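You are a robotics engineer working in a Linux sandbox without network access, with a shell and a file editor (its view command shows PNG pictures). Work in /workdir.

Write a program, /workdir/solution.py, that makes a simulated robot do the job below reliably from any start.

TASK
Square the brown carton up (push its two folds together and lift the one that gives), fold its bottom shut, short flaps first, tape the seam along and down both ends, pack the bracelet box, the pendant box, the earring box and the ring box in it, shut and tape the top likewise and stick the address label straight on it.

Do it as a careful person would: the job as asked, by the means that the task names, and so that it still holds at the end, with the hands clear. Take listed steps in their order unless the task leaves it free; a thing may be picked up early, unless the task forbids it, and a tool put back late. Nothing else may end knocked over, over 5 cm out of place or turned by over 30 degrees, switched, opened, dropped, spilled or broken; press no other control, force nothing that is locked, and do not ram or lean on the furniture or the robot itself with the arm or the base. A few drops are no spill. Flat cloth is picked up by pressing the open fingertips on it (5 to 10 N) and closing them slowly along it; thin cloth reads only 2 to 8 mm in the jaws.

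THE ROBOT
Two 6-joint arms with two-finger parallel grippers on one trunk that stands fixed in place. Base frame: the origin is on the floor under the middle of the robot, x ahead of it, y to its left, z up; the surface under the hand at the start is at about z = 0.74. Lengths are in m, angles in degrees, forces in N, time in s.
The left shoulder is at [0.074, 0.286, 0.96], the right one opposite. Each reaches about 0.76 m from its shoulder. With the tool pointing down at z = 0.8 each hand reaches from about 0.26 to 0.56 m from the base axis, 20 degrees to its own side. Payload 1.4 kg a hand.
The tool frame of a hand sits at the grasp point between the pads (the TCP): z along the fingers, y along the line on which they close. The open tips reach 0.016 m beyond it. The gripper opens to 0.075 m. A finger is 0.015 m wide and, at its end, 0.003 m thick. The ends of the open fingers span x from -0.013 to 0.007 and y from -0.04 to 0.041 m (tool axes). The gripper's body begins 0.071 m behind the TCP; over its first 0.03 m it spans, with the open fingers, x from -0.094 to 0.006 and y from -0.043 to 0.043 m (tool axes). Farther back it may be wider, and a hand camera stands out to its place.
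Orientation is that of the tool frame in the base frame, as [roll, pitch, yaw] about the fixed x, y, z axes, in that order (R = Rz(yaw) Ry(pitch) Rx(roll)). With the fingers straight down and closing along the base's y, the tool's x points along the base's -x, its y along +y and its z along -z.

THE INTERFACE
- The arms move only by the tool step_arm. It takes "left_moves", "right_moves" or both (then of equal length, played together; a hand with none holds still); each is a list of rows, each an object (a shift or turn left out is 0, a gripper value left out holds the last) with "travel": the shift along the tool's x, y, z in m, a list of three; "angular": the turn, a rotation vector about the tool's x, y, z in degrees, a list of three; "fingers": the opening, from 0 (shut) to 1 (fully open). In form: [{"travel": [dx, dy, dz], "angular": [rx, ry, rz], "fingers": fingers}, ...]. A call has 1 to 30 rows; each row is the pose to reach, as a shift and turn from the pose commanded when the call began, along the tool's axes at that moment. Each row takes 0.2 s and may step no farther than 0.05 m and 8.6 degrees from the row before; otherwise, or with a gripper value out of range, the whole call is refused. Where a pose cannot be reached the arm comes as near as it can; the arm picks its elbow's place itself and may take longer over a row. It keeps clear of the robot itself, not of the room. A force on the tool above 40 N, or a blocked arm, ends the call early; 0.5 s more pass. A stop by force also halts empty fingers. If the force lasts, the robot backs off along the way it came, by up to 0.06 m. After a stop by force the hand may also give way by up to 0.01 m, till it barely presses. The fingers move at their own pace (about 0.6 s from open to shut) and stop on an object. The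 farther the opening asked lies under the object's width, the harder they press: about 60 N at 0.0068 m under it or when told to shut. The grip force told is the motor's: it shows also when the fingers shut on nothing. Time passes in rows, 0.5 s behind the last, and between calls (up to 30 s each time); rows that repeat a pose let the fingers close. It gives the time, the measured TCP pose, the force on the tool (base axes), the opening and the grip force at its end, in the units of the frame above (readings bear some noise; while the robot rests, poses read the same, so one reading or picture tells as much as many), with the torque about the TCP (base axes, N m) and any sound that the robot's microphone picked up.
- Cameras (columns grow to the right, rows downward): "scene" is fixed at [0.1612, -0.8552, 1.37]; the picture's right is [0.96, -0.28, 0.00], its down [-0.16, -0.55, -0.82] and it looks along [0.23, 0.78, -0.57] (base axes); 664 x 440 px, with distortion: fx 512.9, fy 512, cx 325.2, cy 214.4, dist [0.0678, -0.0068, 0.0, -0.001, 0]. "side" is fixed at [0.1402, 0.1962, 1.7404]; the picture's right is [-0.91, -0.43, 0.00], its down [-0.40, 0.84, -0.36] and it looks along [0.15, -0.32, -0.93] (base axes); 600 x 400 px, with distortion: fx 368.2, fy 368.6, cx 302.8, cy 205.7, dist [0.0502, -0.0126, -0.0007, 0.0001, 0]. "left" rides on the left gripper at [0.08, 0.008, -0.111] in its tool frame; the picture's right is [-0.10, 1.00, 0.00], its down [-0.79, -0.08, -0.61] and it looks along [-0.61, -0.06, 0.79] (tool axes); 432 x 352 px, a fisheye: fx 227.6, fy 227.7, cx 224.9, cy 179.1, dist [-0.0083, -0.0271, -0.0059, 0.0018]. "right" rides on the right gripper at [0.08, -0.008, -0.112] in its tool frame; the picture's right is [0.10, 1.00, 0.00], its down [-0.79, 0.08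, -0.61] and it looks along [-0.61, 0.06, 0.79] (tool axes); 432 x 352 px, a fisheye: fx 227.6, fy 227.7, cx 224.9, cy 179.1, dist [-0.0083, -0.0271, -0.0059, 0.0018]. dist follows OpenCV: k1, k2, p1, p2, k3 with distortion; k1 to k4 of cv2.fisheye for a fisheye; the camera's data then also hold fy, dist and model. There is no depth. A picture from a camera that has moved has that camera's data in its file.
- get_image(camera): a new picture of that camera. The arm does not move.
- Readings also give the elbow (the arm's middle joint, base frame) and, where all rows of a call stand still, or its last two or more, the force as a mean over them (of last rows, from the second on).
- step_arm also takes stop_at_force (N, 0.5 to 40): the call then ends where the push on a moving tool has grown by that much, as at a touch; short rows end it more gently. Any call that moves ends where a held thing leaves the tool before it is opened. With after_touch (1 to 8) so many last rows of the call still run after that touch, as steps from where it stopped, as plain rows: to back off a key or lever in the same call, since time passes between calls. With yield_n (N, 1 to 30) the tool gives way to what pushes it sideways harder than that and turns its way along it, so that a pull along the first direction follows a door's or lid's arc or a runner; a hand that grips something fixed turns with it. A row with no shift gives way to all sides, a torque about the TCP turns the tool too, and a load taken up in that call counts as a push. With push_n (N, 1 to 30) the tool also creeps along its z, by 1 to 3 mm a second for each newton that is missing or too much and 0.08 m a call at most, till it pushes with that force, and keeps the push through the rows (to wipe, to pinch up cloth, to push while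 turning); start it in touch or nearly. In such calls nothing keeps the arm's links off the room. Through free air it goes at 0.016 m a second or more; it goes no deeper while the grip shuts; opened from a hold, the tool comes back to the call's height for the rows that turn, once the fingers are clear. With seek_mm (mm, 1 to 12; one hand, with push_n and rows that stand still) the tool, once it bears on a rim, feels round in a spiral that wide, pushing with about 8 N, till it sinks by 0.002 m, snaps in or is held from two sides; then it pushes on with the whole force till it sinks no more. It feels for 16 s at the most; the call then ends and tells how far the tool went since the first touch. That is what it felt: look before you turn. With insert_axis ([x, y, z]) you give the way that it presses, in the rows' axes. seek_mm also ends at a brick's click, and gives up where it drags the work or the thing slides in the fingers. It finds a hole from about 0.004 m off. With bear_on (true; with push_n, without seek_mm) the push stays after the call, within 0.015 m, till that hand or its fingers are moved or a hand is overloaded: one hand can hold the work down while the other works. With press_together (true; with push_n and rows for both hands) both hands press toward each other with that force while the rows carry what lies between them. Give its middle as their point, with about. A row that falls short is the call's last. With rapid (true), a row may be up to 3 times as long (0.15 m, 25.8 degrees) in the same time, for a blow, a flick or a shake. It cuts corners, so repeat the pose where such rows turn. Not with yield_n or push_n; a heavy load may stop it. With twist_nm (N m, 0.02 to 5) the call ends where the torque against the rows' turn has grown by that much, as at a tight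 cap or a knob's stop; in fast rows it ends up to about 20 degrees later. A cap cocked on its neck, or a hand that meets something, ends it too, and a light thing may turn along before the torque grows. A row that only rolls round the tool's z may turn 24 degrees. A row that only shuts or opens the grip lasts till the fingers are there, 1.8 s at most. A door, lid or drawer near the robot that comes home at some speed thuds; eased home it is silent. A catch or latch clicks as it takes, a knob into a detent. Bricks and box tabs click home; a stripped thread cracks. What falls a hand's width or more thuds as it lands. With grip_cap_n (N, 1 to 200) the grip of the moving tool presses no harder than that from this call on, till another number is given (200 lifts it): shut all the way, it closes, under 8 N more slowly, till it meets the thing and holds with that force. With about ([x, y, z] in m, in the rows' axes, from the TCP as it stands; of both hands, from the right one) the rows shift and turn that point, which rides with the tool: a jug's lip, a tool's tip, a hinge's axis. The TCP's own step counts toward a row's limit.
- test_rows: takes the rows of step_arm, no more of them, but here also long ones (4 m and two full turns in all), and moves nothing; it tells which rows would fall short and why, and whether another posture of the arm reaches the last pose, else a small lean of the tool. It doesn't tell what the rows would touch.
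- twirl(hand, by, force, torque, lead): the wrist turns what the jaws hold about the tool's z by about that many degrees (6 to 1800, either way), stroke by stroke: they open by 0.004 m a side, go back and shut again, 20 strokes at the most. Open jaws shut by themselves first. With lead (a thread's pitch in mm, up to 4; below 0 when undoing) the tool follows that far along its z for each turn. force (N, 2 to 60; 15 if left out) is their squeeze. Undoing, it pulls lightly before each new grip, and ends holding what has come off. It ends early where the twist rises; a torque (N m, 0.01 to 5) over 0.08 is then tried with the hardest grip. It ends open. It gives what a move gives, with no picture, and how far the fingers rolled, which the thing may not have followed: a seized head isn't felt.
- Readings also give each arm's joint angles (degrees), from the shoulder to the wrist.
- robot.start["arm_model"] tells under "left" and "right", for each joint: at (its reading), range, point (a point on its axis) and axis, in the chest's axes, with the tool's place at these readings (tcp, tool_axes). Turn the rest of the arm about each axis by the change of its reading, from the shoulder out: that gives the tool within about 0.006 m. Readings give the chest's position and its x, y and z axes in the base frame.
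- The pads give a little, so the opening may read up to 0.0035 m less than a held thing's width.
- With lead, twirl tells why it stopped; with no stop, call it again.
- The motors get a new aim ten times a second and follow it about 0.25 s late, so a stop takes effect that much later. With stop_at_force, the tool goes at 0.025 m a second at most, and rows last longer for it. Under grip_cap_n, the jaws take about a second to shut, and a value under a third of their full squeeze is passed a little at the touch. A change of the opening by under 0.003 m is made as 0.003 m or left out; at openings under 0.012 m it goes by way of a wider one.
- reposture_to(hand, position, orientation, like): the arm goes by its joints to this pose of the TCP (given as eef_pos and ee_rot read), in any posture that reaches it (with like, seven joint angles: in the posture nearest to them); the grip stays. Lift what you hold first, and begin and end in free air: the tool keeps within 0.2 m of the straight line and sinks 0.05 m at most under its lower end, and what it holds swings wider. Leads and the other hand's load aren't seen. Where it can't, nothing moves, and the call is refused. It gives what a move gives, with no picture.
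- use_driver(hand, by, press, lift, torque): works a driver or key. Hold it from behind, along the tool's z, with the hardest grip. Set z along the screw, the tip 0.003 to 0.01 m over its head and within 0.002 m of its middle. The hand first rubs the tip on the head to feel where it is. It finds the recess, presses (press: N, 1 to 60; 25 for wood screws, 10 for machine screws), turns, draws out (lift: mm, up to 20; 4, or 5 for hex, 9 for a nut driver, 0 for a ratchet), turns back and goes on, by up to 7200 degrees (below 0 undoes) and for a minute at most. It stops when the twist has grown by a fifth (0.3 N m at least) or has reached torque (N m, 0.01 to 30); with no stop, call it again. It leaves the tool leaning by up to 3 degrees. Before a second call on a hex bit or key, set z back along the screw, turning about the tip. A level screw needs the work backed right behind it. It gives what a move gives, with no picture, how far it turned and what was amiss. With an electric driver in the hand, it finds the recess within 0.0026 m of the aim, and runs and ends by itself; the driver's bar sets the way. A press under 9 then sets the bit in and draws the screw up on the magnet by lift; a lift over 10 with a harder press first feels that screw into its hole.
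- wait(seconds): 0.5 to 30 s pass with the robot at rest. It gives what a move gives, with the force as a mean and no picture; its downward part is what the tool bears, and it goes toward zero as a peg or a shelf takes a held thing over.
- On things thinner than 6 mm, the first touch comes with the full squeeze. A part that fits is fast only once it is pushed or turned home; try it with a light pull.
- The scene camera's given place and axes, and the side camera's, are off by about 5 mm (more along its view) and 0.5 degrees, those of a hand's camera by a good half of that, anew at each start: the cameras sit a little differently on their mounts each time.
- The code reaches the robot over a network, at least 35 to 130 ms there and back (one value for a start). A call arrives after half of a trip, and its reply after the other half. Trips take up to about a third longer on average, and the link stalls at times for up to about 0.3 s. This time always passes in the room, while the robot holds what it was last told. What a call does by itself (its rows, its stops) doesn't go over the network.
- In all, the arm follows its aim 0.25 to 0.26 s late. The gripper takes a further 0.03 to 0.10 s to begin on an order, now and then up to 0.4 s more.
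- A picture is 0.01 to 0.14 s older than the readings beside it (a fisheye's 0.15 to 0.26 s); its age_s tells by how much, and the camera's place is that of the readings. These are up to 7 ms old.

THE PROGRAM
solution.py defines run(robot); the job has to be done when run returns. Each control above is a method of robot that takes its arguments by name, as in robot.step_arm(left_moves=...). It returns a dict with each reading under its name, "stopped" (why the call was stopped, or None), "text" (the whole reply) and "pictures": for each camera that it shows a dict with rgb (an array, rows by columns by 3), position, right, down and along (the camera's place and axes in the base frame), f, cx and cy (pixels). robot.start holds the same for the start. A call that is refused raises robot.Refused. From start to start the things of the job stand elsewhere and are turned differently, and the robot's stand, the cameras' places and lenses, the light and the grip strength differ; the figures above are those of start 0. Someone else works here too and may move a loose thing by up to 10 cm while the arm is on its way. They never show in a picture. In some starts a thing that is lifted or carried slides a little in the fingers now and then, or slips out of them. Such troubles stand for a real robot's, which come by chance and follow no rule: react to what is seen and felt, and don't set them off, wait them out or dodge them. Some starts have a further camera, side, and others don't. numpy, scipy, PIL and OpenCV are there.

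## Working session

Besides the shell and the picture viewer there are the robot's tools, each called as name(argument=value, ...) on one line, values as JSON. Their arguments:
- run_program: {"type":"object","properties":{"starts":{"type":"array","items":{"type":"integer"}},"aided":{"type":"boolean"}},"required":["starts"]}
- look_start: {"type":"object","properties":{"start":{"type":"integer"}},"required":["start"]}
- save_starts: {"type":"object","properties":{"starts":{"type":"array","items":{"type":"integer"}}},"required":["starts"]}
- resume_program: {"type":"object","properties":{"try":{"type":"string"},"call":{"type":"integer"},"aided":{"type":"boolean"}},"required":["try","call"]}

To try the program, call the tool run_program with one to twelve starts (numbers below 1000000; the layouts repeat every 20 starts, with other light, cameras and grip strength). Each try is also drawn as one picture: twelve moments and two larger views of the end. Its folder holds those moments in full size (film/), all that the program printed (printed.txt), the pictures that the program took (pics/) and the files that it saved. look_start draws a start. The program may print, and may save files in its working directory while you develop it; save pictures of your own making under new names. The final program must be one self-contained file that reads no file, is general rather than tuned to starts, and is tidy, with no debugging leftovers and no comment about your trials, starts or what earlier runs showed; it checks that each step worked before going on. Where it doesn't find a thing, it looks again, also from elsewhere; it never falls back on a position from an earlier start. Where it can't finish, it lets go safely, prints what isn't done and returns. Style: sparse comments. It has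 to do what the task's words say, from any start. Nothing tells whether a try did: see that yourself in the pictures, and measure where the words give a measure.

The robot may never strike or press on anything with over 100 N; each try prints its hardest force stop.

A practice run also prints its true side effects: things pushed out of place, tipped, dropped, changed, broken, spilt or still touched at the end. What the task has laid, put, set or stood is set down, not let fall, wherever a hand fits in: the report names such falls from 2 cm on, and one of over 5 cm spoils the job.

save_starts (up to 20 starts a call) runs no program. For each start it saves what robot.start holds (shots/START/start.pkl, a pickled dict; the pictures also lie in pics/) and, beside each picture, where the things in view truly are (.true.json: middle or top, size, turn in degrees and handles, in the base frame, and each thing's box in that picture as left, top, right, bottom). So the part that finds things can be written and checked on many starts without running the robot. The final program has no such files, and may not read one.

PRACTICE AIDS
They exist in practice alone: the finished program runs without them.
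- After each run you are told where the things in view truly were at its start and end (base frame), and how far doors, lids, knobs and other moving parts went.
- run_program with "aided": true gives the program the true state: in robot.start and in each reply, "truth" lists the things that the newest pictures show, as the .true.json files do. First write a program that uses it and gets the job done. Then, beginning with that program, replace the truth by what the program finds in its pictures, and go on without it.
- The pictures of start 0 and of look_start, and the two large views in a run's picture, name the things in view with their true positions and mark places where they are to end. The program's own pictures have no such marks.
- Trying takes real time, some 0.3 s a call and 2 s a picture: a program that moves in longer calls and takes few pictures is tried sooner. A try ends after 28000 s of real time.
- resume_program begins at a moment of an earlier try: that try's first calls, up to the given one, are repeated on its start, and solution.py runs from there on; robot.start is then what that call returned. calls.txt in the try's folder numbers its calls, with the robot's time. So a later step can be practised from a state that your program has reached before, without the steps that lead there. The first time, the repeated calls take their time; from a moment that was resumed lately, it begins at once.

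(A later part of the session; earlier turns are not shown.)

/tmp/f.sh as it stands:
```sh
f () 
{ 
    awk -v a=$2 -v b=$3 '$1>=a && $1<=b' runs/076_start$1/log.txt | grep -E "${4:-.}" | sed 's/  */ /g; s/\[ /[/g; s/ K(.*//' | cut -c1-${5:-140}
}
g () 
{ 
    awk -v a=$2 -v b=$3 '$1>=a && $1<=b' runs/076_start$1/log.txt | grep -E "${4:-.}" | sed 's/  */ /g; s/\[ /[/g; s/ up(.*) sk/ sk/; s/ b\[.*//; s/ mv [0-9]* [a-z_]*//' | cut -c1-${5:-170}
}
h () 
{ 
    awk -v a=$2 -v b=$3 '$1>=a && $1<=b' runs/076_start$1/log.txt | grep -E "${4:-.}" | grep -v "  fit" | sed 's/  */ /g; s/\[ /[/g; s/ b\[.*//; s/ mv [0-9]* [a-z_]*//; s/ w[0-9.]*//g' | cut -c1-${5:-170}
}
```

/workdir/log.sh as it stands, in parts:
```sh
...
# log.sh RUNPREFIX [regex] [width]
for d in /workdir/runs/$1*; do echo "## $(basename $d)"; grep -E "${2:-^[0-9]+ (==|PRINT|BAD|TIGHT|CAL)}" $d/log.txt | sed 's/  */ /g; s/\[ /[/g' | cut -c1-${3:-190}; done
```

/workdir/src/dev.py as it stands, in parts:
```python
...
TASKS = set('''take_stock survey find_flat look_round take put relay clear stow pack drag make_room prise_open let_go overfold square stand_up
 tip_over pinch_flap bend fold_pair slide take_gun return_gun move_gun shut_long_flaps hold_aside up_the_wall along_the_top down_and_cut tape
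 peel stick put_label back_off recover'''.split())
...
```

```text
truly, at the start (base frame, m): brown carton middle [0.415, -0.17, 0.742], turned -90.0 degrees; bracelet box middle [0.599, -0.145, 0.753], turned -96.0 degrees; brown carton inside top [0.373, -0.17, 0.813], turned -90.0 degrees; pendant box middle [0.306, 0.123, 0.755], turned -33.0 degrees; earring box middle [0.414, 0.147, 0.754], turned -12.0 degrees; ring box middle [0.305, -0.039, 0.759], turned -9.0 degrees; address label middle [0.548, 0.035, 0.815], turned -90.0 degrees; care box middle [0.425, 0.405, 0.755], turned -90.0 degrees; brown carton back bottom flap middle [0.331, -0.31, 0.751], turned to 0.0 degrees (shut 90.0, open 0.0); brown carton front bottom flap middle [0.331, -0.17, 0.742], turned to 0.0 degrees (shut 90.0, open 0.0); brown carton left bottom flap middle [0.335, -0.14, 0.748], turned to 0.0 degrees (shut 90.0, open 0.0); brown carton right bottom flap middle [0.335, -0.34, 0.744], turned to -0.0 degrees (shut 90.0, open 0.0); brown carton back wall middle [0.415, -0.31, 0.751], turned to 178.0 degrees (shut 90.0, open 0.0); brown carton left wall middle [0.415, -0.14, 0.748], turned to 2.0 degrees (shut 90.0, open 0.0); brown carton right wall middle [0.415, -0.34, 0.744], turned to 2.0 degrees (shut 90.0, open 0.0); brown carton back top flap middle [0.499, -0.31, 0.751], turned to 0.0 degrees (shut 90.0, open 0.0)
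truly, at the end (base frame, m): brown carton middle [0.447, -0.121, 0.79], turned -41.0 degrees; address label middle [0.423, -0.153, 0.84], turned -134.0 degrees; care box middle [0.425, 0.405, 0.755], turned -90.0 degrees; brown carton back top flap middle [0.376, -0.203, 0.838], turned to 89.9 degrees (shut 90.0, open 0.0); brown carton right top flap middle [0.45, -0.219, 0.834], turned to 90.0 degrees (shut 90.0, open 0.0); brown carton back wall middle [0.353, -0.23, 0.79], turned to 89.8 degrees (shut 90.0, open 0.0); brown carton front top flap middle [0.424, -0.148, 0.838], turned to 90.3 degrees (shut 90.0, open 0.0); brown carton right wall middle [0.477, -0.242, 0.79], turned to 90.2 degrees (shut 90.0, open 0.0); brown carton left top flap middle [0.35, -0.132, 0.834], turned to 90.0 degrees (shut 90.0, open 0.0); red tape gun middle [0.452, -0.529, 0.769], turned 6.0 degrees
truly, parts that move: brown carton back bottom flap turns from 90 (shut) to 0 (open) degrees: 0 at the start, -2.5 to 90.5 on the way, 90 at the end; brown carton front bottom flap turns from 90 (shut) to 0 (open) degrees: 0 at the start, -0.1 to 90.5 on the way, 90 at the end; brown carton left bottom flap turns from 90 (shut) to 0 (open) degrees: 0 at the start, -6.1 to 136 on the way, 89.7 at the end; brown carton right bottom flap turns from 90 (shut) to 0 (open) degrees: -0 at the start, -0.1 to 153.4 on the way, 89.8 at the end; brown carton back wall turns from 90 (shut) to 0 (open) degrees: 178 at the start, 45 to 178 on the way, 89.8 at the end; brown carton left wall turns from 90 (shut) to 0 (open) degrees: 2 at the start, 2 to 135 on the way, 90.2 at the end; brown carton right wall turns from 90 (shut) to 0 (open) degrees: 2 at the start, 2 to 135 on the way, 90.2 at the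 end; brown carton back top flap turns from 90 (shut) to 0 (open) degrees: 0 at the start, -1.7 to 90.3 on the way, 89.9 at the end
[554] tape: the tape does not take
[754] tape: the tape has not stuck all the way
[1612] DONE 12

start 32: the program ran to its end; ended at 1399 s after 919 calls; force stops 0; side effects: none; picture: runs/080_start32/film.png
truly, at the start (base frame, m): brown carton middle [0.398, -0.075, 0.742], turned -79.0 degrees; bracelet box middle [0.581, 0.0, 0.753], turned -79.0 degrees; brown carton inside top [0.356, -0.083, 0.813], turned -79.0 degrees; pendant box middle [0.303, 0.257, 0.755], turned -172.0 degrees; earring box middle [0.413, 0.269, 0.754], turned 12.0 degrees; ring box middle [0.282, 0.06, 0.759], turned -93.0 degrees; address label middle [0.497, 0.198, 0.815], turned -92.0 degrees; brown carton left bottom flap middle [0.313, -0.06, 0.748], turned to 0.0 degrees (shut 90.0, open 0.0); brown carton front bottom flap middle [0.315, -0.091, 0.742], turned to 0.0 degrees (shut 90.0, open 0.0); brown carton left wall middle [0.392, -0.045, 0.748], turned to 2.0 degrees (shut 90.0, open 0.0); brown carton back bottom flap middle [0.341, -0.228, 0.751], turned to 0.0 degrees (shut 90.0, open 0.0); brown carton back wall middle [0.423, -0.213, 0.751], turned to 178.0 degrees (shut 90.0, open 0.0); label feeder middle [0.53, 0.197, 0.777], turned -92.0 degrees; brown carton right bottom flap middle [0.35, -0.257, 0.744], turned to -0.0 degrees (shut 90.0, open 0.0); brown carton left top flap middle [0.471, -0.031, 0.748], turned to 0.0 degrees (shut 90.0, open 0.0); brown carton front top flap middle [0.48, -0.06, 0.742], turned to 0.0 degrees (shut 90.0, open 0.0)
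truly, at the end (base frame, m): brown carton middle [0.444, -0.115, 0.79], turned -42.0 degrees; address label middle [0.426, -0.14, 0.84], turned -131.0 degrees; care box middle [0.375, 0.505, 0.755], turned -90.0 degrees; label feeder middle [0.53, 0.197, 0.777], turned -92.0 degrees; brown carton back top flap middle [0.371, -0.194, 0.838], turned to 89.8 degrees (shut 90.0, open 0.0); brown carton right top flap middle [0.446, -0.211, 0.834], turned to 90.0 degrees (shut 90.0, open 0.0); red tape gun middle [0.44, -0.383, 0.769], turned 15.0 degrees; brown carton back wall middle [0.347, -0.221, 0.79], turned to 89.2 degrees (shut 90.0, open 0.0); brown carton front top flap middle [0.421, -0.141, 0.838], turned to 90.3 degrees (shut 90.0, open 0.0); brown carton right wall middle [0.472, -0.236, 0.79], turned to 90.8 degrees (shut 90.0, open 0.0); brown carton left top flap middle [0.346, -0.124, 0.834], turned to 90.0 degrees (shut 90.0, open 0.0)
truly, parts that move: brown carton left bottom flap turns from 90 (shut) to 0 (open) degrees: 0 at the start, -4.5 to 125.8 on the way, 89.7 at the end; brown carton front bottom flap turns from 90 (shut) to 0 (open) degrees: 0 at the start, -2.2 to 90.3 on the way, 90 at the end; brown carton left wall turns from 90 (shut) to 0 (open) degrees: 2 at the start, 2 to 135 on the way, 90.8 at the end; brown carton back bottom flap turns from 90 (shut) to 0 (open) degrees: 0 at the start, -1.4 to 90.3 on the way, 90 at the end; brown carton back wall turns from 90 (shut) to 0 (open) degrees: 178 at the start, 45 to 178 on the way, 89.2 at the end; brown carton right bottom flap turns from 90 (shut) to 0 (open) degrees: -0 at the start, -0.1 to 149.4 on the way, 89.7 at the end; brown carton left top flap turns from 90 (shut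) to 0 (open) degrees: 0 at the start, -4.2 to 124.7 on the way, 90 at the end; brown carton front top flap turns from 90 (shut) to 0 (open) degrees: 0 at the start, -0.5 to 90.3 on the way, 90.3 at the end
[119] square: stopped in row 6 (right hand): the held thing left the tool; the commanded pose is now the measured one
[497] tape: stopped in row 10 (right hand): the held thing left the tool; the commanded pose is now the measured one
[1050] bend: the flap does not fold
[1398] DONE 12

start 34: the program ran to its end; ended at 1191 s after 743 calls; force stops 2, the hardest at 43 N; side effects: none; picture: runs/080_start34/film.png
truly, at the start (base frame, m): brown carton middle [0.332, -0.198, 0.742], turned -88.0 degrees; bracelet box middle [0.55, -0.308, 0.753], turned -44.0 degrees; brown carton inside top [0.29, -0.199, 0.813], turned -88.0 degrees; pendant box middle [0.343, 0.067, 0.755], turned -12.0 degrees; earring box middle [0.577, -0.171, 0.754], turned 14.0 degrees; ring box middle [0.282, -0.042, 0.759], turned -115.0 degrees; address label middle [0.494, 0.075, 0.815], turned -110.0 degrees; care box middle [0.375, 0.405, 0.755], turned -90.0 degrees; brown carton back bottom flap middle [0.253, -0.34, 0.751], turned to 0.0 degrees (shut 90.0, open 0.0); brown carton back wall middle [0.337, -0.337, 0.751], turned to 178.0 degrees (shut 90.0, open 0.0); brown carton front bottom flap middle [0.249, -0.2, 0.742], turned to 0.0 degrees (shut 90.0, open 0.0); brown carton right bottom flap middle [0.258, -0.37, 0.744], turned to -0.0 degrees (shut 90.0, open 0.0); brown carton left bottom flap middle [0.252, -0.17, 0.748], turned to 0.0 degrees (shut 90.0, open 0.0); brown carton right wall middle [0.338, -0.368, 0.744], turned to 2.0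 degrees (shut 90.0, open 0.0); brown carton left wall middle [0.331, -0.167, 0.748], turned to 2.0 degrees (shut 90.0, open 0.0); brown carton back top flap middle [0.421, -0.335, 0.751], turned to 0.0 degrees (shut 90.0, open 0.0)
truly, at the end (base frame, m): brown carton middle [0.402, -0.14, 0.79], turned -95.0 degrees; bracelet box middle [0.37, -0.106, 0.76], turned -89.0 degrees; pendant box middle [0.316, -0.089, 0.762], turned 178.0 degrees; earring box middle [0.299, -0.191, 0.762], turned 169.0 degrees; ring box middle [0.349, -0.212, 0.766], turned -5.0 degrees; address label middle [0.494, 0.075, 0.815], turned -110.0 degrees; care box middle [0.375, 0.405, 0.755], turned -90.0 degrees; brown carton right top flap middle [0.325, -0.204, 0.846], turned to 71.0 degrees (shut 90.0, open 0.0); brown carton right wall middle [0.322, -0.237, 0.79], turned to 89.2 degrees (shut 90.0, open 0.0); red tape gun middle [0.455, -0.569, 0.769], turned 16.0 degrees; label feeder middle [0.525, 0.064, 0.777], turned -110.0 degrees; brown carton left wall middle [0.338, -0.034, 0.79], turned to 89.2 degrees (shut 90.0, open 0.0); brown carton back top flap middle [0.258, -0.131, 0.874], turned to -0.7 degrees (shut 90.0, open 0.0); brown carton left top flap middle [0.336, -0.069, 0.843], turned to 76.1 degrees (shut 90.0, open 0.0)
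truly, parts that move: brown carton back bottom flap turns from 90 (shut) to 0 (open) degrees: 0 at the start, -2.9 to 90.3 on the way, 89.7 at the end; brown carton back wall turns from 90 (shut) to 0 (open) degrees: 178 at the start, 45 to 178 on the way, 90.8 at the end; brown carton front bottom flap turns from 90 (shut) to 0 (open) degrees: 0 at the start, -1.9 to 90.3 on the way, 89.8 at the end; brown carton right bottom flap turns from 90 (shut) to 0 (open) degrees: -0 at the start, -0.9 to 148.6 on the way, 89.7 at the end; brown carton left bottom flap turns from 90 (shut) to 0 (open) degrees: 0 at the start, -0.4 to 139.1 on the way, 89.6 at the end; brown carton right wall turns from 90 (shut) to 0 (open) degrees: 2 at the start, 2 to 135 on the way, 89.2 at the end; brown carton left wall turns from 90 (shut) to 0 (open) degrees: 2 at the start, 2 to 135 on the way, 89.2 at the end; brown carton back top flap turns from 90 (shut) to 0 (open) degrees: 0 at the start, -3.8 to 3.6 on the way, -0.7 at the end
[1073] bend: stopped in row 6 (right hand): the force on the tool passed its limit at 43 N (the readings are from after the stop); the commanded pose is now the measured one
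[1118] bend: stopped in row 6 (right hand): the force on the tool passed its limit at 42 N (the readings are from after the stop); the commanded pose is now the measured one
[1174] bend: the flap does not fold
[1190] STOPPED in fold the top shut - the flap does not fold

start 36: the program ran to its end; ended at 811 s after 486 calls; force stops 0; side effects: none; picture: runs/080_start36/film.png
truly, at the start (base frame, m): brown carton middle [0.365, -0.17, 0.742], turned -90.0 degrees; bracelet box middle [0.563, -0.256, 0.753], turned 39.0 degrees; brown carton inside top [0.323, -0.17, 0.813], turned -90.0 degrees; pendant box middle [0.255, 0.058, 0.755], turned 97.0 degrees; earring box middle [0.403, 0.016, 0.754], turned 21.0 degrees; ring box middle [0.326, 0.179, 0.759], turned -25.0 degrees; address label middle [0.498, 0.035, 0.815], turned -90.0 degrees; care box middle [0.375, 0.405, 0.755], turned -90.0 degrees; brown carton left wall middle [0.365, -0.14, 0.748], turned to 2.0 degrees (shut 90.0, open 0.0); brown carton front bottom flap middle [0.281, -0.17, 0.742], turned to 0.0 degrees (shut 90.0, open 0.0); brown carton back wall middle [0.365, -0.31, 0.751], turned to 178.0 degrees (shut 90.0, open 0.0); brown carton left bottom flap middle [0.285, -0.14, 0.748], turned to 0.0 degrees (shut 90.0, open 0.0); brown carton back bottom flap middle [0.281, -0.31, 0.751], turned to 0.0 degrees (shut 90.0, open 0.0); brown carton right wall middle [0.365, -0.34, 0.744], turned to 2.0 degrees (shut 90.0, open 0.0); brown carton right bottom flap middle [0.285, -0.34, 0.744], turned to -0.0 degrees (shut 90.0, open 0.0); brown carton left top flap middle [0.445, -0.14, 0.748], turned to 0.0 degrees (shut 90.0, open 0.0)
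truly, at the end (base frame, m): brown carton middle [0.333, 0.007, 0.909], turned -78.0 degrees; bracelet box middle [0.436, 0.165, 0.753], turned 34.0 degrees; pendant box middle [0.202, 0.043, 0.755], turned 111.0 degrees; earring box middle [0.397, 0.082, 0.754], turned 54.0 degrees; ring box middle [0.3, 0.214, 0.759], turned -45.0 degrees; address label middle [0.498, 0.035, 0.815], turned -90.0 degrees; care box middle [0.375, 0.405, 0.755], turned -90.0 degrees; brown carton left wall middle [0.331, 0.111, 0.839], turned to 90.0 degrees (shut 90.0, open 0.0); brown carton left top flap middle [0.256, 0.096, 0.819], turned to 0.0 degrees (shut 90.0, open 0.0); brown carton left bottom flap middle [0.383, 0.085, 0.852], turned to 85.3 degrees (shut 90.0, open 0.0); brown carton front bottom flap middle [0.411, 0.023, 0.907], turned to 37.8 degrees (shut 90.0, open 0.0); brown carton front top flap middle [0.254, -0.009, 0.887], turned to 0.4 degrees (shut 90.0, open 0.0); red tape gun middle [0.416, -0.607, 0.769], turned 12.0 degrees; brown carton back bottom flap middle [0.437, 0.029, 0.81], turned to 36.4 degrees (shut 90.0, open 0.0); brown carton back wall middle [0.37, 0.015, 0.77], turned to 90.0 degrees (shut 90.0, open 0.0); brown carton back top flap middle [0.29, -0.001, 0.75], turned to 2.2 degrees (shut 90.0, open 0.0)
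truly, parts that move: brown carton left wall turns from 90 (shut) to 0 (open) degrees: 2 at the start, 2 to 135 on the way, 90 at the end; brown carton front bottom flap turns from 90 (shut) to 0 (open) degrees: 0 at the start, -2.2 to 78 on the way, 37.8 at the end; brown carton back wall turns from 90 (shut) to 0 (open) degrees: 178 at the start, 45 to 178 on the way, 90 at the end; brown carton left bottom flap turns from 90 (shut) to 0 (open) degrees: 0 at the start, -1.6 to 135.2 on the way, 85.3 at the end; brown carton back bottom flap turns from 90 (shut) to 0 (open) degrees: 0 at the start, -2.5 to 79.8 on the way, 36.4 at the end; brown carton right wall turns from 90 (shut) to 0 (open) degrees: 2 at the start, 2 to 135 on the way, 90 at the end; brown carton right bottom flap turns from 90 (shut) to 0 (open) degrees: -0 at the start, -0 to 151.3 on the way, 90 at the end; brown carton left top flap turns from 90 (shut) to 0 (open) degrees: 0 at the start, 0 to 0.1 on the way, 0 at the end
[301] stand_up: the flap was missed
[563] tape: the tape does not take
[671] tape: the carton cannot be found
[774] tape: the carton cannot be found
[810] STOPPED in tape the bottom - the carton cannot be found

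start 38: the program ran to its end; ended at 1015 s after 700 calls; force stops 0; side effects: none; picture: runs/080_start38/film.png
truly, at the start (base frame, m): brown carton middle [0.373, -0.05, 0.742], turned -107.0 degrees; bracelet box middle [0.56, -0.132, 0.753], turned -127.0 degrees; brown carton inside top [0.332, -0.037, 0.813], turned -107.0 degrees; pendant box middle [0.353, 0.193, 0.755], turned -76.0 degrees; earring box middle [0.252, 0.193, 0.754], turned -61.0 degrees; ring box middle [0.568, -0.012, 0.759], turned 10.0 degrees; address label middle [0.509, 0.215, 0.815], turned -92.0 degrees; label feeder middle [0.542, 0.214, 0.777], turned -92.0 degrees; brown carton left bottom flap middle [0.305, 0.003, 0.748], turned to 0.0 degrees (shut 90.0, open 0.0); brown carton left wall middle [0.382, -0.021, 0.748], turned to 2.0 degrees (shut 90.0, open 0.0); brown carton front bottom flap middle [0.293, -0.025, 0.742], turned to 0.0 degrees (shut 90.0, open 0.0); brown carton left top flap middle [0.458, -0.045, 0.748], turned to 0.0 degrees (shut 90.0, open 0.0); red tape gun middle [0.442, -0.342, 0.769], turned 4.0 degrees; brown carton front top flap middle [0.453, -0.075, 0.742], turned to 0.0 degrees (shut 90.0, open 0.0); brown carton right wall middle [0.322, -0.212, 0.744], turned to 2.0 degrees (shut 90.0, open 0.0); brown carton right bottom flap middle [0.246, -0.188, 0.744], turned to -0.0 degrees (shut 90.0, open 0.0)
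truly, at the end (base frame, m): brown carton middle [0.463, -0.109, 0.79], turned -66.0 degrees; bracelet box middle [0.421, -0.098, 0.76], turned -66.0 degrees; brown carton inside top [0.397, -0.138, 0.748], turned -66.0 degrees; pendant box middle [0.366, -0.105, 0.763], turned -156.0 degrees; earring box middle [0.36, 0.077, 0.754], turned 60.0 degrees; ring box middle [0.259, -0.416, 0.759], turned -89.0 degrees; address label middle [0.509, 0.215, 0.815], turned -92.0 degrees; care box middle [0.375, 0.555, 0.755], turned -90.0 degrees; brown carton right top flap middle [0.441, -0.233, 0.87], turned to 0.0 degrees (shut 90.0, open 0.0); label feeder middle [0.542, 0.214, 0.777], turned -92.0 degrees; brown carton back top flap middle [0.334, -0.173, 0.875], turned to -1.3 degrees (shut 90.0, open 0.0); brown carton left top flap middle [0.357, -0.048, 0.87], turned to -0.0 degrees (shut 90.0, open 0.0); red tape gun middle [0.424, -0.459, 0.769], turned 29.0 degrees; brown carton right wall middle [0.44, -0.234, 0.79], turned to 87.2 degrees (shut 90.0, open 0.0); brown carton front top flap middle [0.463, -0.109, 0.874], turned to 1.2 degrees (shut 90.0, open 0.0); brown carton back wall middle [0.334, -0.173, 0.791], turned to 92.8 degrees (shut 90.0, open 0.0)
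truly, parts that move: brown carton left bottom flap turns from 90 (shut) to 0 (open) degrees: 0 at the start, -1 to 135.7 on the way, 89.8 at the end; brown carton left wall turns from 90 (shut) to 0 (open) degrees: 2 at the start, 2 to 111.6 on the way, 87.2 at the end; brown carton front bottom flap turns from 90 (shut) to 0 (open) degrees: 0 at the start, -2 to 89.9 on the way, 89.7 at the end; brown carton left top flap turns from 90 (shut) to 0 (open) degrees: 0 at the start, 0 to 0 on the way, -0 at the end; brown carton front top flap turns from 90 (shut) to 0 (open) degrees: 0 at the start, -2.4 to 1.7 on the way, 1.2 at the end; brown carton right wall turns from 90 (shut) to 0 (open) degrees: 2 at the start, 2 to 135 on the way, 87.2 at the end; brown carton right bottom flap turns from 90 (shut) to 0 (open) degrees: -0 at the start, -4.9 to 143.6 on the way, 89.8 at the end; brown carton back wall turns from 90 (shut) to 0 (open) degrees: 178 at the start, 45 to 178 on the way, 92.8 at the end
[106] square: the bracelet box was missed
[870] pack: the earring box has slid in the fingers
[912] pack: the earring box has slid in the fingers
[953] pack: the earring box has slid in the fingers
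[993] pack: the earring box has slid in the fingers
[1014] STOPPED in pack the earring box - the earring box has slid in the fingers

start 39: the program ran to its end; ended at 1818 s after 1152 calls; force stops 0; side effects: none; picture: runs/080_start39/film.png
truly, at the start (base frame, m): bracelet box middle [0.647, -0.224, 0.753], turned -71.0 degrees; brown carton inside top [0.407, -0.121, 0.813], turned -83.0 degrees; pendant box middle [0.369, 0.066, 0.755], turned -122.0 degrees; earring box middle [0.517, 0.175, 0.754], turned 105.0 degrees; ring box middle [0.421, 0.182, 0.759], turned -91.0 degrees; address label middle [0.619, 0.124, 0.815], turned -83.0 degrees; brown carton left bottom flap middle [0.366, -0.096, 0.748], turned to 0.0 degrees (shut 90.0, open 0.0); brown carton front bottom flap middle [0.366, -0.126, 0.742], turned to 0.0 degrees (shut 90.0, open 0.0); brown carton back bottom flap middle [0.382, -0.265, 0.751], turned to 0.0 degrees (shut 90.0, open 0.0); brown carton left wall middle [0.445, -0.086, 0.748], turned to 2.0 degrees (shut 90.0, open 0.0); brown carton right bottom flap middle [0.389, -0.294, 0.744], turned to -0.0 degrees (shut 90.0, open 0.0); brown carton back wall middle [0.465, -0.255, 0.751], turned to 178.0 degrees (shut 90.0, open 0.0); brown carton right wall middle [0.469, -0.285, 0.744], turned to 2.0 degrees (shut 90.0, open 0.0); brown carton left top flap middle [0.525, -0.077, 0.748], turned to 0.0 degrees (shut 90.0, open 0.0); brown carton front top flap middle [0.532, -0.106, 0.742], turned to 0.0 degrees (shut 90.0, open 0.0); brown carton back top flap middle [0.548, -0.245, 0.751], turned to 0.0 degrees (shut 90.0, open 0.0)
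truly, at the end (base frame, m): brown carton middle [0.485, -0.121, 0.79], turned -42.0 degrees; bracelet box middle [0.439, -0.131, 0.76], turned -42.0 degrees; brown carton inside top [0.437, -0.174, 0.748], turned -42.0 degrees; pendant box middle [0.388, -0.158, 0.762], turned 46.0 degrees; earring box middle [0.461, -0.22, 0.761], turned 46.0 degrees; ring box middle [0.509, -0.194, 0.766], turned 136.0 degrees; address label middle [0.458, -0.145, 0.84], turned -134.0 degrees; care box middle [0.475, 0.455, 0.755], turned -90.0 degrees; brown carton back wall middle [0.39, -0.229, 0.79], turned to 90.9 degrees (shut 90.0, open 0.0); brown carton back top flap middle [0.414, -0.202, 0.838], turned to 89.9 degrees (shut 90.0, open 0.0); red tape gun middle [0.495, -0.46, 0.769], turned 5.0 degrees
truly, parts that move: brown carton left bottom flap turns from 90 (shut) to 0 (open) degrees: 0 at the start, 0 to 135.8 on the way, 89.7 at the end; brown carton front bottom flap turns from 90 (shut) to 0 (open) degrees: 0 at the start, -2.2 to 90.4 on the way, 90 at the end; brown carton back bottom flap turns from 90 (shut) to 0 (open) degrees: 0 at the start, -1.7 to 90.3 on the way, 90 at the end; brown carton left wall turns from 90 (shut) to 0 (open) degrees: 2 at the start, 2 to 135 on the way, 89.1 at the end; brown carton right bottom flap turns from 90 (shut) to 0 (open) degrees: -0 at the start, -1.4 to 148.7 on the way, 89.7 at the end; brown carton back wall turns from 90 (shut) to 0 (open) degrees: 178 at the start, 45 to 178 on the way, 90.9 at the end; brown carton right wall turns from 90 (shut) to 0 (open) degrees: 2 at the start, 2 to 135 on the way, 89.1 at the end; brown carton left top flap turns from 90 (shut) to 0 (open) degrees: 0 at the start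, 0 to 142 on the way, 90 at the end
[574] tape: the tape has not stuck all the way
[1235] fold_pair: the short flaps do not go in
[1544] tape: stopped in row 7 (right hand): the held thing left the tool; the commanded pose is now the measured one
[1817] DONE 12
```

```bash
cd /workdir; cut -c1-200 /tmp/fz.txt | grep -E "FAILED|<|Trace"; sed -i 's/076/080/g' /tmp/f.sh; cat /tmp/f.sh; for s in 25 36 31 22; do echo "-- $s"; awk '/ mv [0-9]+ (shut_long_flaps|up_the_wall)| see shut|TEXT/{ if ($0 ~ /shut_long/) s=1; if(s) {c++; if (c>2 && c<=23) print}}' runs/080_start$s/log.txt | sed 's/ up(/ (/; s/shut_long_flaps//; s/up_the_wall//; s/ t\[.*//; s/ mv//' | cut -c1-125; done
```

```text
 File "/workdir/dry.py", line 106 in <module>
 File "/workdir/dry.py", line 106 in <module>
f () 
{ 
    awk -v a=$2 -v b=$3 '$1>=a && $1<=b' runs/080_start$1/log.txt | grep -E "${4:-.}" | sed 's/  */ /g; s/\[ /[/g; s/ K(.*//' | cut -c1-${5:-140}
}
g () 
{ 
    awk -v a=$2 -v b=$3 '$1>=a && $1<=b' runs/080_start$1/log.txt | grep -E "${4:-.}" | sed 's/  */ /g; s/\[ /[/g; s/ up(.*) sk/ sk/; s/ b\[.*//; s/ mv [0-9]* [a-z_]*//' | cut -c1-${5:-170}
}
h () 
{ 
    awk -v a=$2 -v b=$3 '$1>=a && $1<=b' runs/080_start$1/log.txt | grep -E "${4:-.}" | grep -v "  fit" | sed 's/  */ /g; s/\[ /[/g; s/ b\[.*//; s/ mv [0-9]* [a-z_]*//; s/ w[0-9.]*//g' | cut -c1-${5:-170}
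}
-- 25
424  see  cart St(427,-176) -40 [88, 38, 87, 29, 88] s0.77 c0.74 d1.9 ERR(0,3) -0.1 K(427,-173,119) yaw-40 (0,-90) sk87 b[38,
425   255  l(395,-144,255) lag(3,3,-5) 1.1d F[8,-11,5] w74.9 K(427,-173,119) yaw-40 (0,-90) sk87 b[38,90,31,88]
426   256  l(394,-147,258) lag(2,-0,-2) 0.2d F[8,-10,4] w74.9 K(427,-173,119) yaw-40 (0,-90) sk87 b[38,90,31,88]
428   257  l(392,-151,228) lag(-0,-4,8) 1.6d F[6,-8,6] w74.6 K(438,-167,119) yaw-42 (-0,-90) sk87 b[38,90,52,88]
429   258  l(388,-153,213) lag(-5,-9,4) 2.5d F[3,-9,6] w61.4 K(438,-168,119) yaw-42 (0,-90) sk87 b[38,90,66,88]
430   259  l(388,-153,201) lag(-8,-13,2) 3.2d F[-3,-2,10] w54.7 K(439,-167,119) yaw-42 (0,-90) sk87 b[46,90,76,88]
431   260  l(388,-156,187) lag(-10,-19,-2) 4.5d F[-3,-1,12] w49.9 K(441,-165,119) yaw-42 (-0,-90) sk87 b[64,90,40,89]
432   261  l(390,-157,185) lag(-12,-25,3) 5.7d F[1,-7,13] w49.9 K(443,-163,119) yaw-42 (0,-90) sk87 b[65,90,40,89]
433   262  l(393,-154,190) lag(-10,-23,8) 5.7d F[-8,3,9] w40.6 K(445,-161,119) yaw-42 (0,-90) sk87 b[59,90,40,89]
436   267  r(626,-320,257) lag(-4,1,-15) 3.0d F[3,-1,-8] w21.8 K(445,-161,119) yaw-42 (-0,-90) sk87 b[59,90,40,89]
436   268  r(631,-322,283) lag(1,-1,11) 1.2d F[0,0,-8] w21.8 K(445,-161,119) yaw-42 (-0,-90) sk87 b[59,90,40,89]
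438   269  r(630,-322,280) lag(0,-1,8) 1.0d F[2,-2,-2] w21.8 K(446,-161,119) yaw-42 (0,-90) sk87 b[59,90,40,89]
438   270  r(630,-321,280) lag(0,-1,8) 0.8d F[-2,-1,-1] w21.8 K(446,-161,119) yaw-42 (0,-90) sk87 b[59,90,40,89]
440   271  r(617,-301,268) lag(1,7,-4) 1.7d F[13,-8,-4] w21.8 K(443,-157,119) yaw-42 (0,-90) sk91 b[60,90,40,87]
441   272  r(617,-300,275) lag(3,10,-7) 1.9d F[4,-1,-10] w21.8 K(443,-157,119) yaw-42 (0,-90) sk91 b[60,90,39,87]
442   273  r(615,-302,286) lag(3,9,-7) 2.1d F[5,-2,-10] w21.8 K(443,-157,119) yaw-42 (0,-90) sk91 b[60,90,39,87]
443   274  r(615,-302,295) lag(3,10,-8) 1.9d F[4,-1,-10] w21.8 K(443,-156,119) yaw-42 (0,-90) sk91 b[60,90,39,87]
444   275  r(613,-304,312) lag(2,9,-2) 1.8d F[-5,2,-8] w21.8 K(443,-156,119) yaw-42 (0,-90) sk91 b[60,90,39,87]
445   276  r(613,-304,324) lag(1,9,2) 1.4d F[-7,4,-9] w21.8 K(443,-156,119) yaw-42 (0,-90) sk91 b[60,90,39,87]
500    TEXT 305 stopped in row 8 (right hand): the held thing left the tool; the commanded pose is now the measured one
-- 36
544  see  cart St(394,-180) -41 [87, 38, 88, 29, 87] s0.90 c0.70 d2.2 ERR(-2,2) 0.0 K(392,-177,119) yaw-41 (-0,-90) sk87 b[39
545   337  l(361,-149,254) lag(1,1,-5) 0.7d F[6,-10,3] w74.9 K(392,-177,119) yaw-41 (-0,-90) sk87 b[39,91,31,88]
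546   338  l(360,-151,258) lag(0,-1,-1) 0.2d F[7,-11,5] w74.9 K(392,-177,119) yaw-41 (-0,-90) sk87 b[39,91,31,88]
548   339  l(357,-156,227) lag(-3,-6,7) 1.8d F[5,-8,5] w74.9 K(402,-172,119) yaw-43 (-0,-90) sk87 b[38,91,53,88]
549   340  l(357,-155,211) lag(-4,-9,1) 1.9d F[4,-9,6] w61.7 K(406,-168,122) yaw-42 (0,-88) sk87 b[38,91,70,88]
550   341  l(361,-148,198) lag(-2,-5,-2) 1.0d F[2,-6,7] w54.7 K(408,-166,119) yaw-44 (0,-90) sk87 b[58,91,39,89]
552   342  l(360,-151,188) lag(-2,-6,-2) 1.6d F[-3,1,14] w50.7 K(416,-159,119) yaw-45 (0,-90) sk88 b[61,91,39,89]
552   343  l(360,-152,188) lag(-2,-8,6) 2.2d F[-2,1,19] w50.5 K(415,-160,119) yaw-45 (-0,-90) sk88 b[62,91,39,89]
554   344  l(360,-155,192) lag(-1,-13,10) 3.7d F[-5,4,20] w41.0 K(414,-164,119) yaw-45 (0,-90) sk88 b[58,91,39,89]
556   349  r(592,-333,270) lag(-0,-0,-2) 1.3d F[12,-10,-3] w21.8 K(414,-165,119) yaw-45 (0,-90) sk88 b[58,91,39,89]
558   350  r(579,-314,269) lag(0,6,-3) 2.5d F[13,-10,-3] w21.8 K(409,-160,119) yaw-45 (0,-90) sk93 b[58,91,38,88]
559   351  r(578,-312,279) lag(1,9,-3) 2.4d F[5,0,-9] w21.8 K(409,-160,119) yaw-45 (0,-90) sk93 b[58,91,38,88]
560   352  r(578,-314,287) lag(2,9,-4) 2.3d F[3,-1,-9] w21.8 K(409,-160,119) yaw-45 (0,-90) sk93 b[58,91,38,88]
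561   353  r(577,-315,298) lag(2,9,-4) 2.4d F[5,0,-10] w21.8 K(409,-160,119) yaw-45 (0,-90) sk93 b[58,91,38,88]
562   354  r(577,-316,308) lag(2,9,-4) 2.3d F[4,-1,-9] w21.8 K(409,-160,119) yaw-45 (0,-90) sk93 b[58,91,38,88]
563   355  r(576,-316,317) lag(2,9,-3) 2.4d F[4,0,-10] w21.8 K(409,-160,119) yaw-45 (0,-90) sk93 b[58,91,38,88]
632   385  l(382,-139,278) lag(-2,-6,3) 0.9d F[-10,12,-7] w75.0 K(388,5,124) yaw-78 (-0,-32) sk90 b[39,91,38,86]
633   386  l(384,-128,273) lag(0,6,-3) 1.4d F[3,-5,2] w75.0 K(388,5,124) yaw-78 (-0,-32) sk90 b[39,91,38,86]
634   387  l(384,-134,272) lag(0,-1,-4) 0.4d F[6,-8,3] w75.0 K(388,5,124) yaw-78 (-0,-32) sk90 b[39,91,38,86]
635   388  l(385,-133,277) lag(1,0,2) 0.3d F[0,2,-4] w75.0 K(388,5,124) yaw-78 (-0,-32) sk90 b[39,91,38,86]
736   441  l(382,-139,280) lag(-1,-5,4) 1.1d F[-8,12,-7] w75.0 K(352,16,99) yaw-78 (-0,-15) sk90 b[38,-,36,-]
-- 31
533  see  cart St(403,-168) -41 [89, 37, 91, 31, 88] s0.85 c0.84 d1.9 ERR(-2,2) 0.9 K(402,-166,119) yaw-40 (0,-90) sk88 b[38,
534   316  l(367,-138,248) lag(-3,0,-13) 1.9d F[8,-13,4] w74.9 K(402,-166,119) yaw-40 (0,-90) sk88 b[38,93,32,87]
535   317  l(375,-139,262) lag(5,0,1) 0.9d F[1,-1,-3] w74.9 K(402,-166,119) yaw-40 (0,-90) sk88 b[38,93,32,87]
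536   318  l(371,-139,265) lag(1,0,4) 0.6d F[0,2,-4] w74.9 K(402,-166,119) yaw-40 (0,-90) sk88 b[38,93,32,87]
537   319  l(371,-137,260) lag(1,1,-1) 0.1d F[8,-12,4] w74.9 K(402,-166,119) yaw-40 (0,-90) sk88 b[38,93,32,87]
539   320  l(372,-138,223) lag(2,0,3) 0.8d F[6,-10,5] w74.9 K(402,-166,119) yaw-40 (-0,-90) sk88 b[47,93,40,88]
541   321  l(372,-143,213) lag(3,-5,3) 1.5d F[0,0,6] w61.9 K(402,-167,119) yaw-40 (-0,-90) sk89 b[55,93,58,88]
542   322  l(371,-145,206) lag(3,-9,6) 2.7d F[5,-7,9] w55.0 K(402,-166,119) yaw-40 (0,-90) sk89 b[62,93,68,88]
543   323  l(372,-143,198) lag(4,-11,7) 3.4d F[2,-6,12] w49.7 K(402,-166,119) yaw-40 (0,-90) sk89 b[72,93,75,89]
544   324  l(373,-141,187) lag(6,-12,4) 3.8d F[1,-4,11] w49.4 K(402,-166,119) yaw-40 (0,-90) sk89 b[84,93,86,89]
545   325  l(373,-140,184) lag(8,-12,1) 3.7d F[1,-4,12] w39.8 K(402,-165,119) yaw-40 (0,-90) sk89 b[90,93,90,90]
547   328  r(588,-322,272) lag(-2,-0,0) 0.8d F[11,-9,-2] w21.8 K(402,-165,119) yaw-40 (0,-90) sk89 b[90,93,90,90]
549   329  r(576,-307,271) lag(1,2,-1) 1.1d F[14,-12,-3] w21.8 K(402,-165,119) yaw-40 (0,-90) sk89 b[90,93,90,90]
550   330  r(575,-305,281) lag(1,5,-1) 1.1d F[5,-2,-8] w21.8 K(402,-165,119) yaw-40 (0,-90) sk89 b[90,93,90,90]
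551   331  r(574,-307,290) lag(2,5,-2) 1.1d F[4,-1,-10] w21.8 K(402,-165,119) yaw-40 (0,-90) sk89 b[90,93,90,90]
552   332  r(574,-308,299) lag(2,5,-4) 1.2d F[4,0,-9] w21.8 K(402,-165,119) yaw-40 (0,-90) sk89 b[90,93,90,90]
553   333  r(573,-309,308) lag(2,4,-5) 1.2d F[5,0,-10] w21.8 K(402,-165,119) yaw-40 (0,-90) sk89 b[90,93,90,90]
554   334  r(573,-309,318) lag(1,4,-3) 1.2d F[2,0,-11] w21.8 K(402,-165,119) yaw-40 (0,-90) sk89 b[90,93,90,90]
628   366  l(366,-134,277) lag(-1,3,1) 0.3d F[-6,10,-4] w74.9 K(389,-149,119) yaw-39 (0,-90) sk89 b[52,92,51,88]
629   367  l(367,-135,273) lag(-1,1,-2) 0.2d F[-6,11,-6] w74.9 K(389,-149,119) yaw-39 (0,-90) sk89 b[52,92,51,88]
629  see  cart St(388,-154) -39 [90, 89, 90, 90, 90] s0.79 c0.72 d2.2 ERR(0,5) 0.4 K(389,-149,119) yaw-39 (0,-90) sk89 b[52,9
-- 22
534   308  l(371,-141,272) lag(1,3,-4) 0.9d F[1,-1,4] w75.0 K(401,-171,119) yaw-42 (0,-90) sk87 b[38,88,36,88]
535   309  l(371,-145,271) lag(0,-2,-5) 0.6d F[9,-12,7] w75.0 K(401,-171,119) yaw-42 (0,-90) sk87 b[38,88,36,88]
535  see  cart St(402,-171) -42 [87, 38, 87, 35, 88] s0.92 c0.85 d1.5 ERR(-0,-0) -0.1 K(401,-171,119) yaw-42 (0,-90) sk87 b[3
536   312  l(367,-142,252) lag(-1,-1,-8) 1.1d F[9,-11,4] w75.0 K(401,-171,119) yaw-42 (0,-90) sk87 b[38,88,36,88]
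537   313  l(370,-143,261) lag(1,-2,1) 0.5d F[1,0,-6] w75.0 K(401,-171,119) yaw-42 (0,-90) sk87 b[38,88,36,88]
539   314  l(368,-140,226) lag(-1,1,5) 0.2d F[6,-7,6] w75.0 K(402,-171,119) yaw-42 (-0,-90) sk87 b[44,88,41,88]
540   315  l(369,-145,215) lag(-0,-3,5) 1.2d F[1,0,7] w61.4 K(402,-172,119) yaw-42 (0,-90) sk87 b[56,89,57,89]
541   316  l(367,-148,203) lag(-2,-9,3) 2.3d F[4,-8,10] w55.4 K(402,-172,119) yaw-42 (-0,-90) sk87 b[64,89,71,89]
542   317  l(367,-148,196) lag(-4,-13,6) 3.1d F[1,-6,12] w50.2 K(402,-171,119) yaw-42 (-0,-90) sk87 b[73,89,78,89]
543   318  l(368,-145,184) lag(-3,-14,2) 3.2d F[1,-5,12] w49.7 K(404,-170,119) yaw-42 (-0,-90) sk87 b[87,90,90,90]
544   319  l(370,-143,184) lag(-1,-14,2) 3.0d F[-6,5,6] w40.3 K(404,-170,119) yaw-42 (-0,-90) sk87 b[89,90,90,90]
546   322  r(588,-329,270) lag(-1,-1,-2) 0.9d F[13,-10,-2] w22.0 K(404,-170,119) yaw-42 (0,-90) sk87 b[89,90,90,90]
548   323  r(576,-315,271) lag(2,0,-1) 1.3d F[14,-11,-3] w22.0 K(404,-168,119) yaw-41 (-0,-90) sk87 b[89,90,90,90]
549    TEXT 324 heard: rip
549   324  r(575,-315,283) lag(2,2,1) 1.2d F[4,-3,-8] w22.0 K(404,-167,119) yaw-41 (0,-90) sk87 b[89,90,90,90]
550    TEXT 325 heard: rip
550   325  r(575,-314,290) lag(3,5,-1) 1.2d F[5,-1,-9] w21.8 K(404,-167,119) yaw-42 (-0,-90) sk87 b[89,90,90,90]
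551   326  r(574,-314,300) lag(3,5,-2) 1.1d F[5,-1,-9] w21.8 K(404,-167,119) yaw-41 (-0,-90) sk87 b[89,90,90,90]
552    TEXT 327 heard: rip
552   327  r(574,-314,308) lag(3,5,-3) 1.2d F[4,-1,-9] w21.8 K(404,-167,119) yaw-41 (-0,-90) sk87 b[89,90,90,90]
553   328  r(573,-316,318) lag(2,4,-2) 1.1d F[4,0,-11] w21.8 K(404,-167,119) yaw-41 (0,-90) sk87 b[89,90,90,90]
```

```bash
cd /workdir; cat PARTS; wc -l src/*.py; cat /tmp/f.sh; ls runs | tail -15
```

```text
base arms vision things seeing room bench survey boxes squaring turning folding taping labelling job
   194 src/arms.py
   264 src/base.py
   138 src/bench.py
   218 src/boxes.py
   227 src/dev.py
   131 src/folding.py
   123 src/job.py
    77 src/labelling.py
   142 src/room.py
   157 src/seeing.py
   155 src/squaring.py
    61 src/survey.py
   205 src/taping.py
   133 src/things.py
   103 src/turning.py
   146 src/vision.py
    10 src/x.py
    10 src/x_batch.py
  2494 total
f () 
{ 
    awk -v a=$2 -v b=$3 '$1>=a && $1<=b' runs/080_start$1/log.txt | grep -E "${4:-.}" | sed 's/  */ /g; s/\[ /[/g; s/ K(.*//' | cut -c1-${5:-140}
}
g () 
{ 
    awk -v a=$2 -v b=$3 '$1>=a && $1<=b' runs/080_start$1/log.txt | grep -E "${4:-.}" | sed 's/  */ /g; s/\[ /[/g; s/ up(.*) sk/ sk/; s/ b\[.*//; s/ mv [0-9]* [a-z_]*//' | cut -c1-${5:-170}
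}
h () 
{ 
    awk -v a=$2 -v b=$3 '$1>=a && $1<=b' runs/080_start$1/log.txt | grep -E "${4:-.}" | grep -v "  fit" | sed 's/  */ /g; s/\[ /[/g; s/ b\[.*//; s/ mv [0-9]* [a-z_]*//; s/ w[0-9.]*//g' | cut -c1-${5:-170}
}
077_start37
078_start37
079_start37
080_start21
080_start22
080_start23
080_start25
080_start27
080_start29
080_start31
080_start32
080_start34
080_start36
080_start38
080_start39
```

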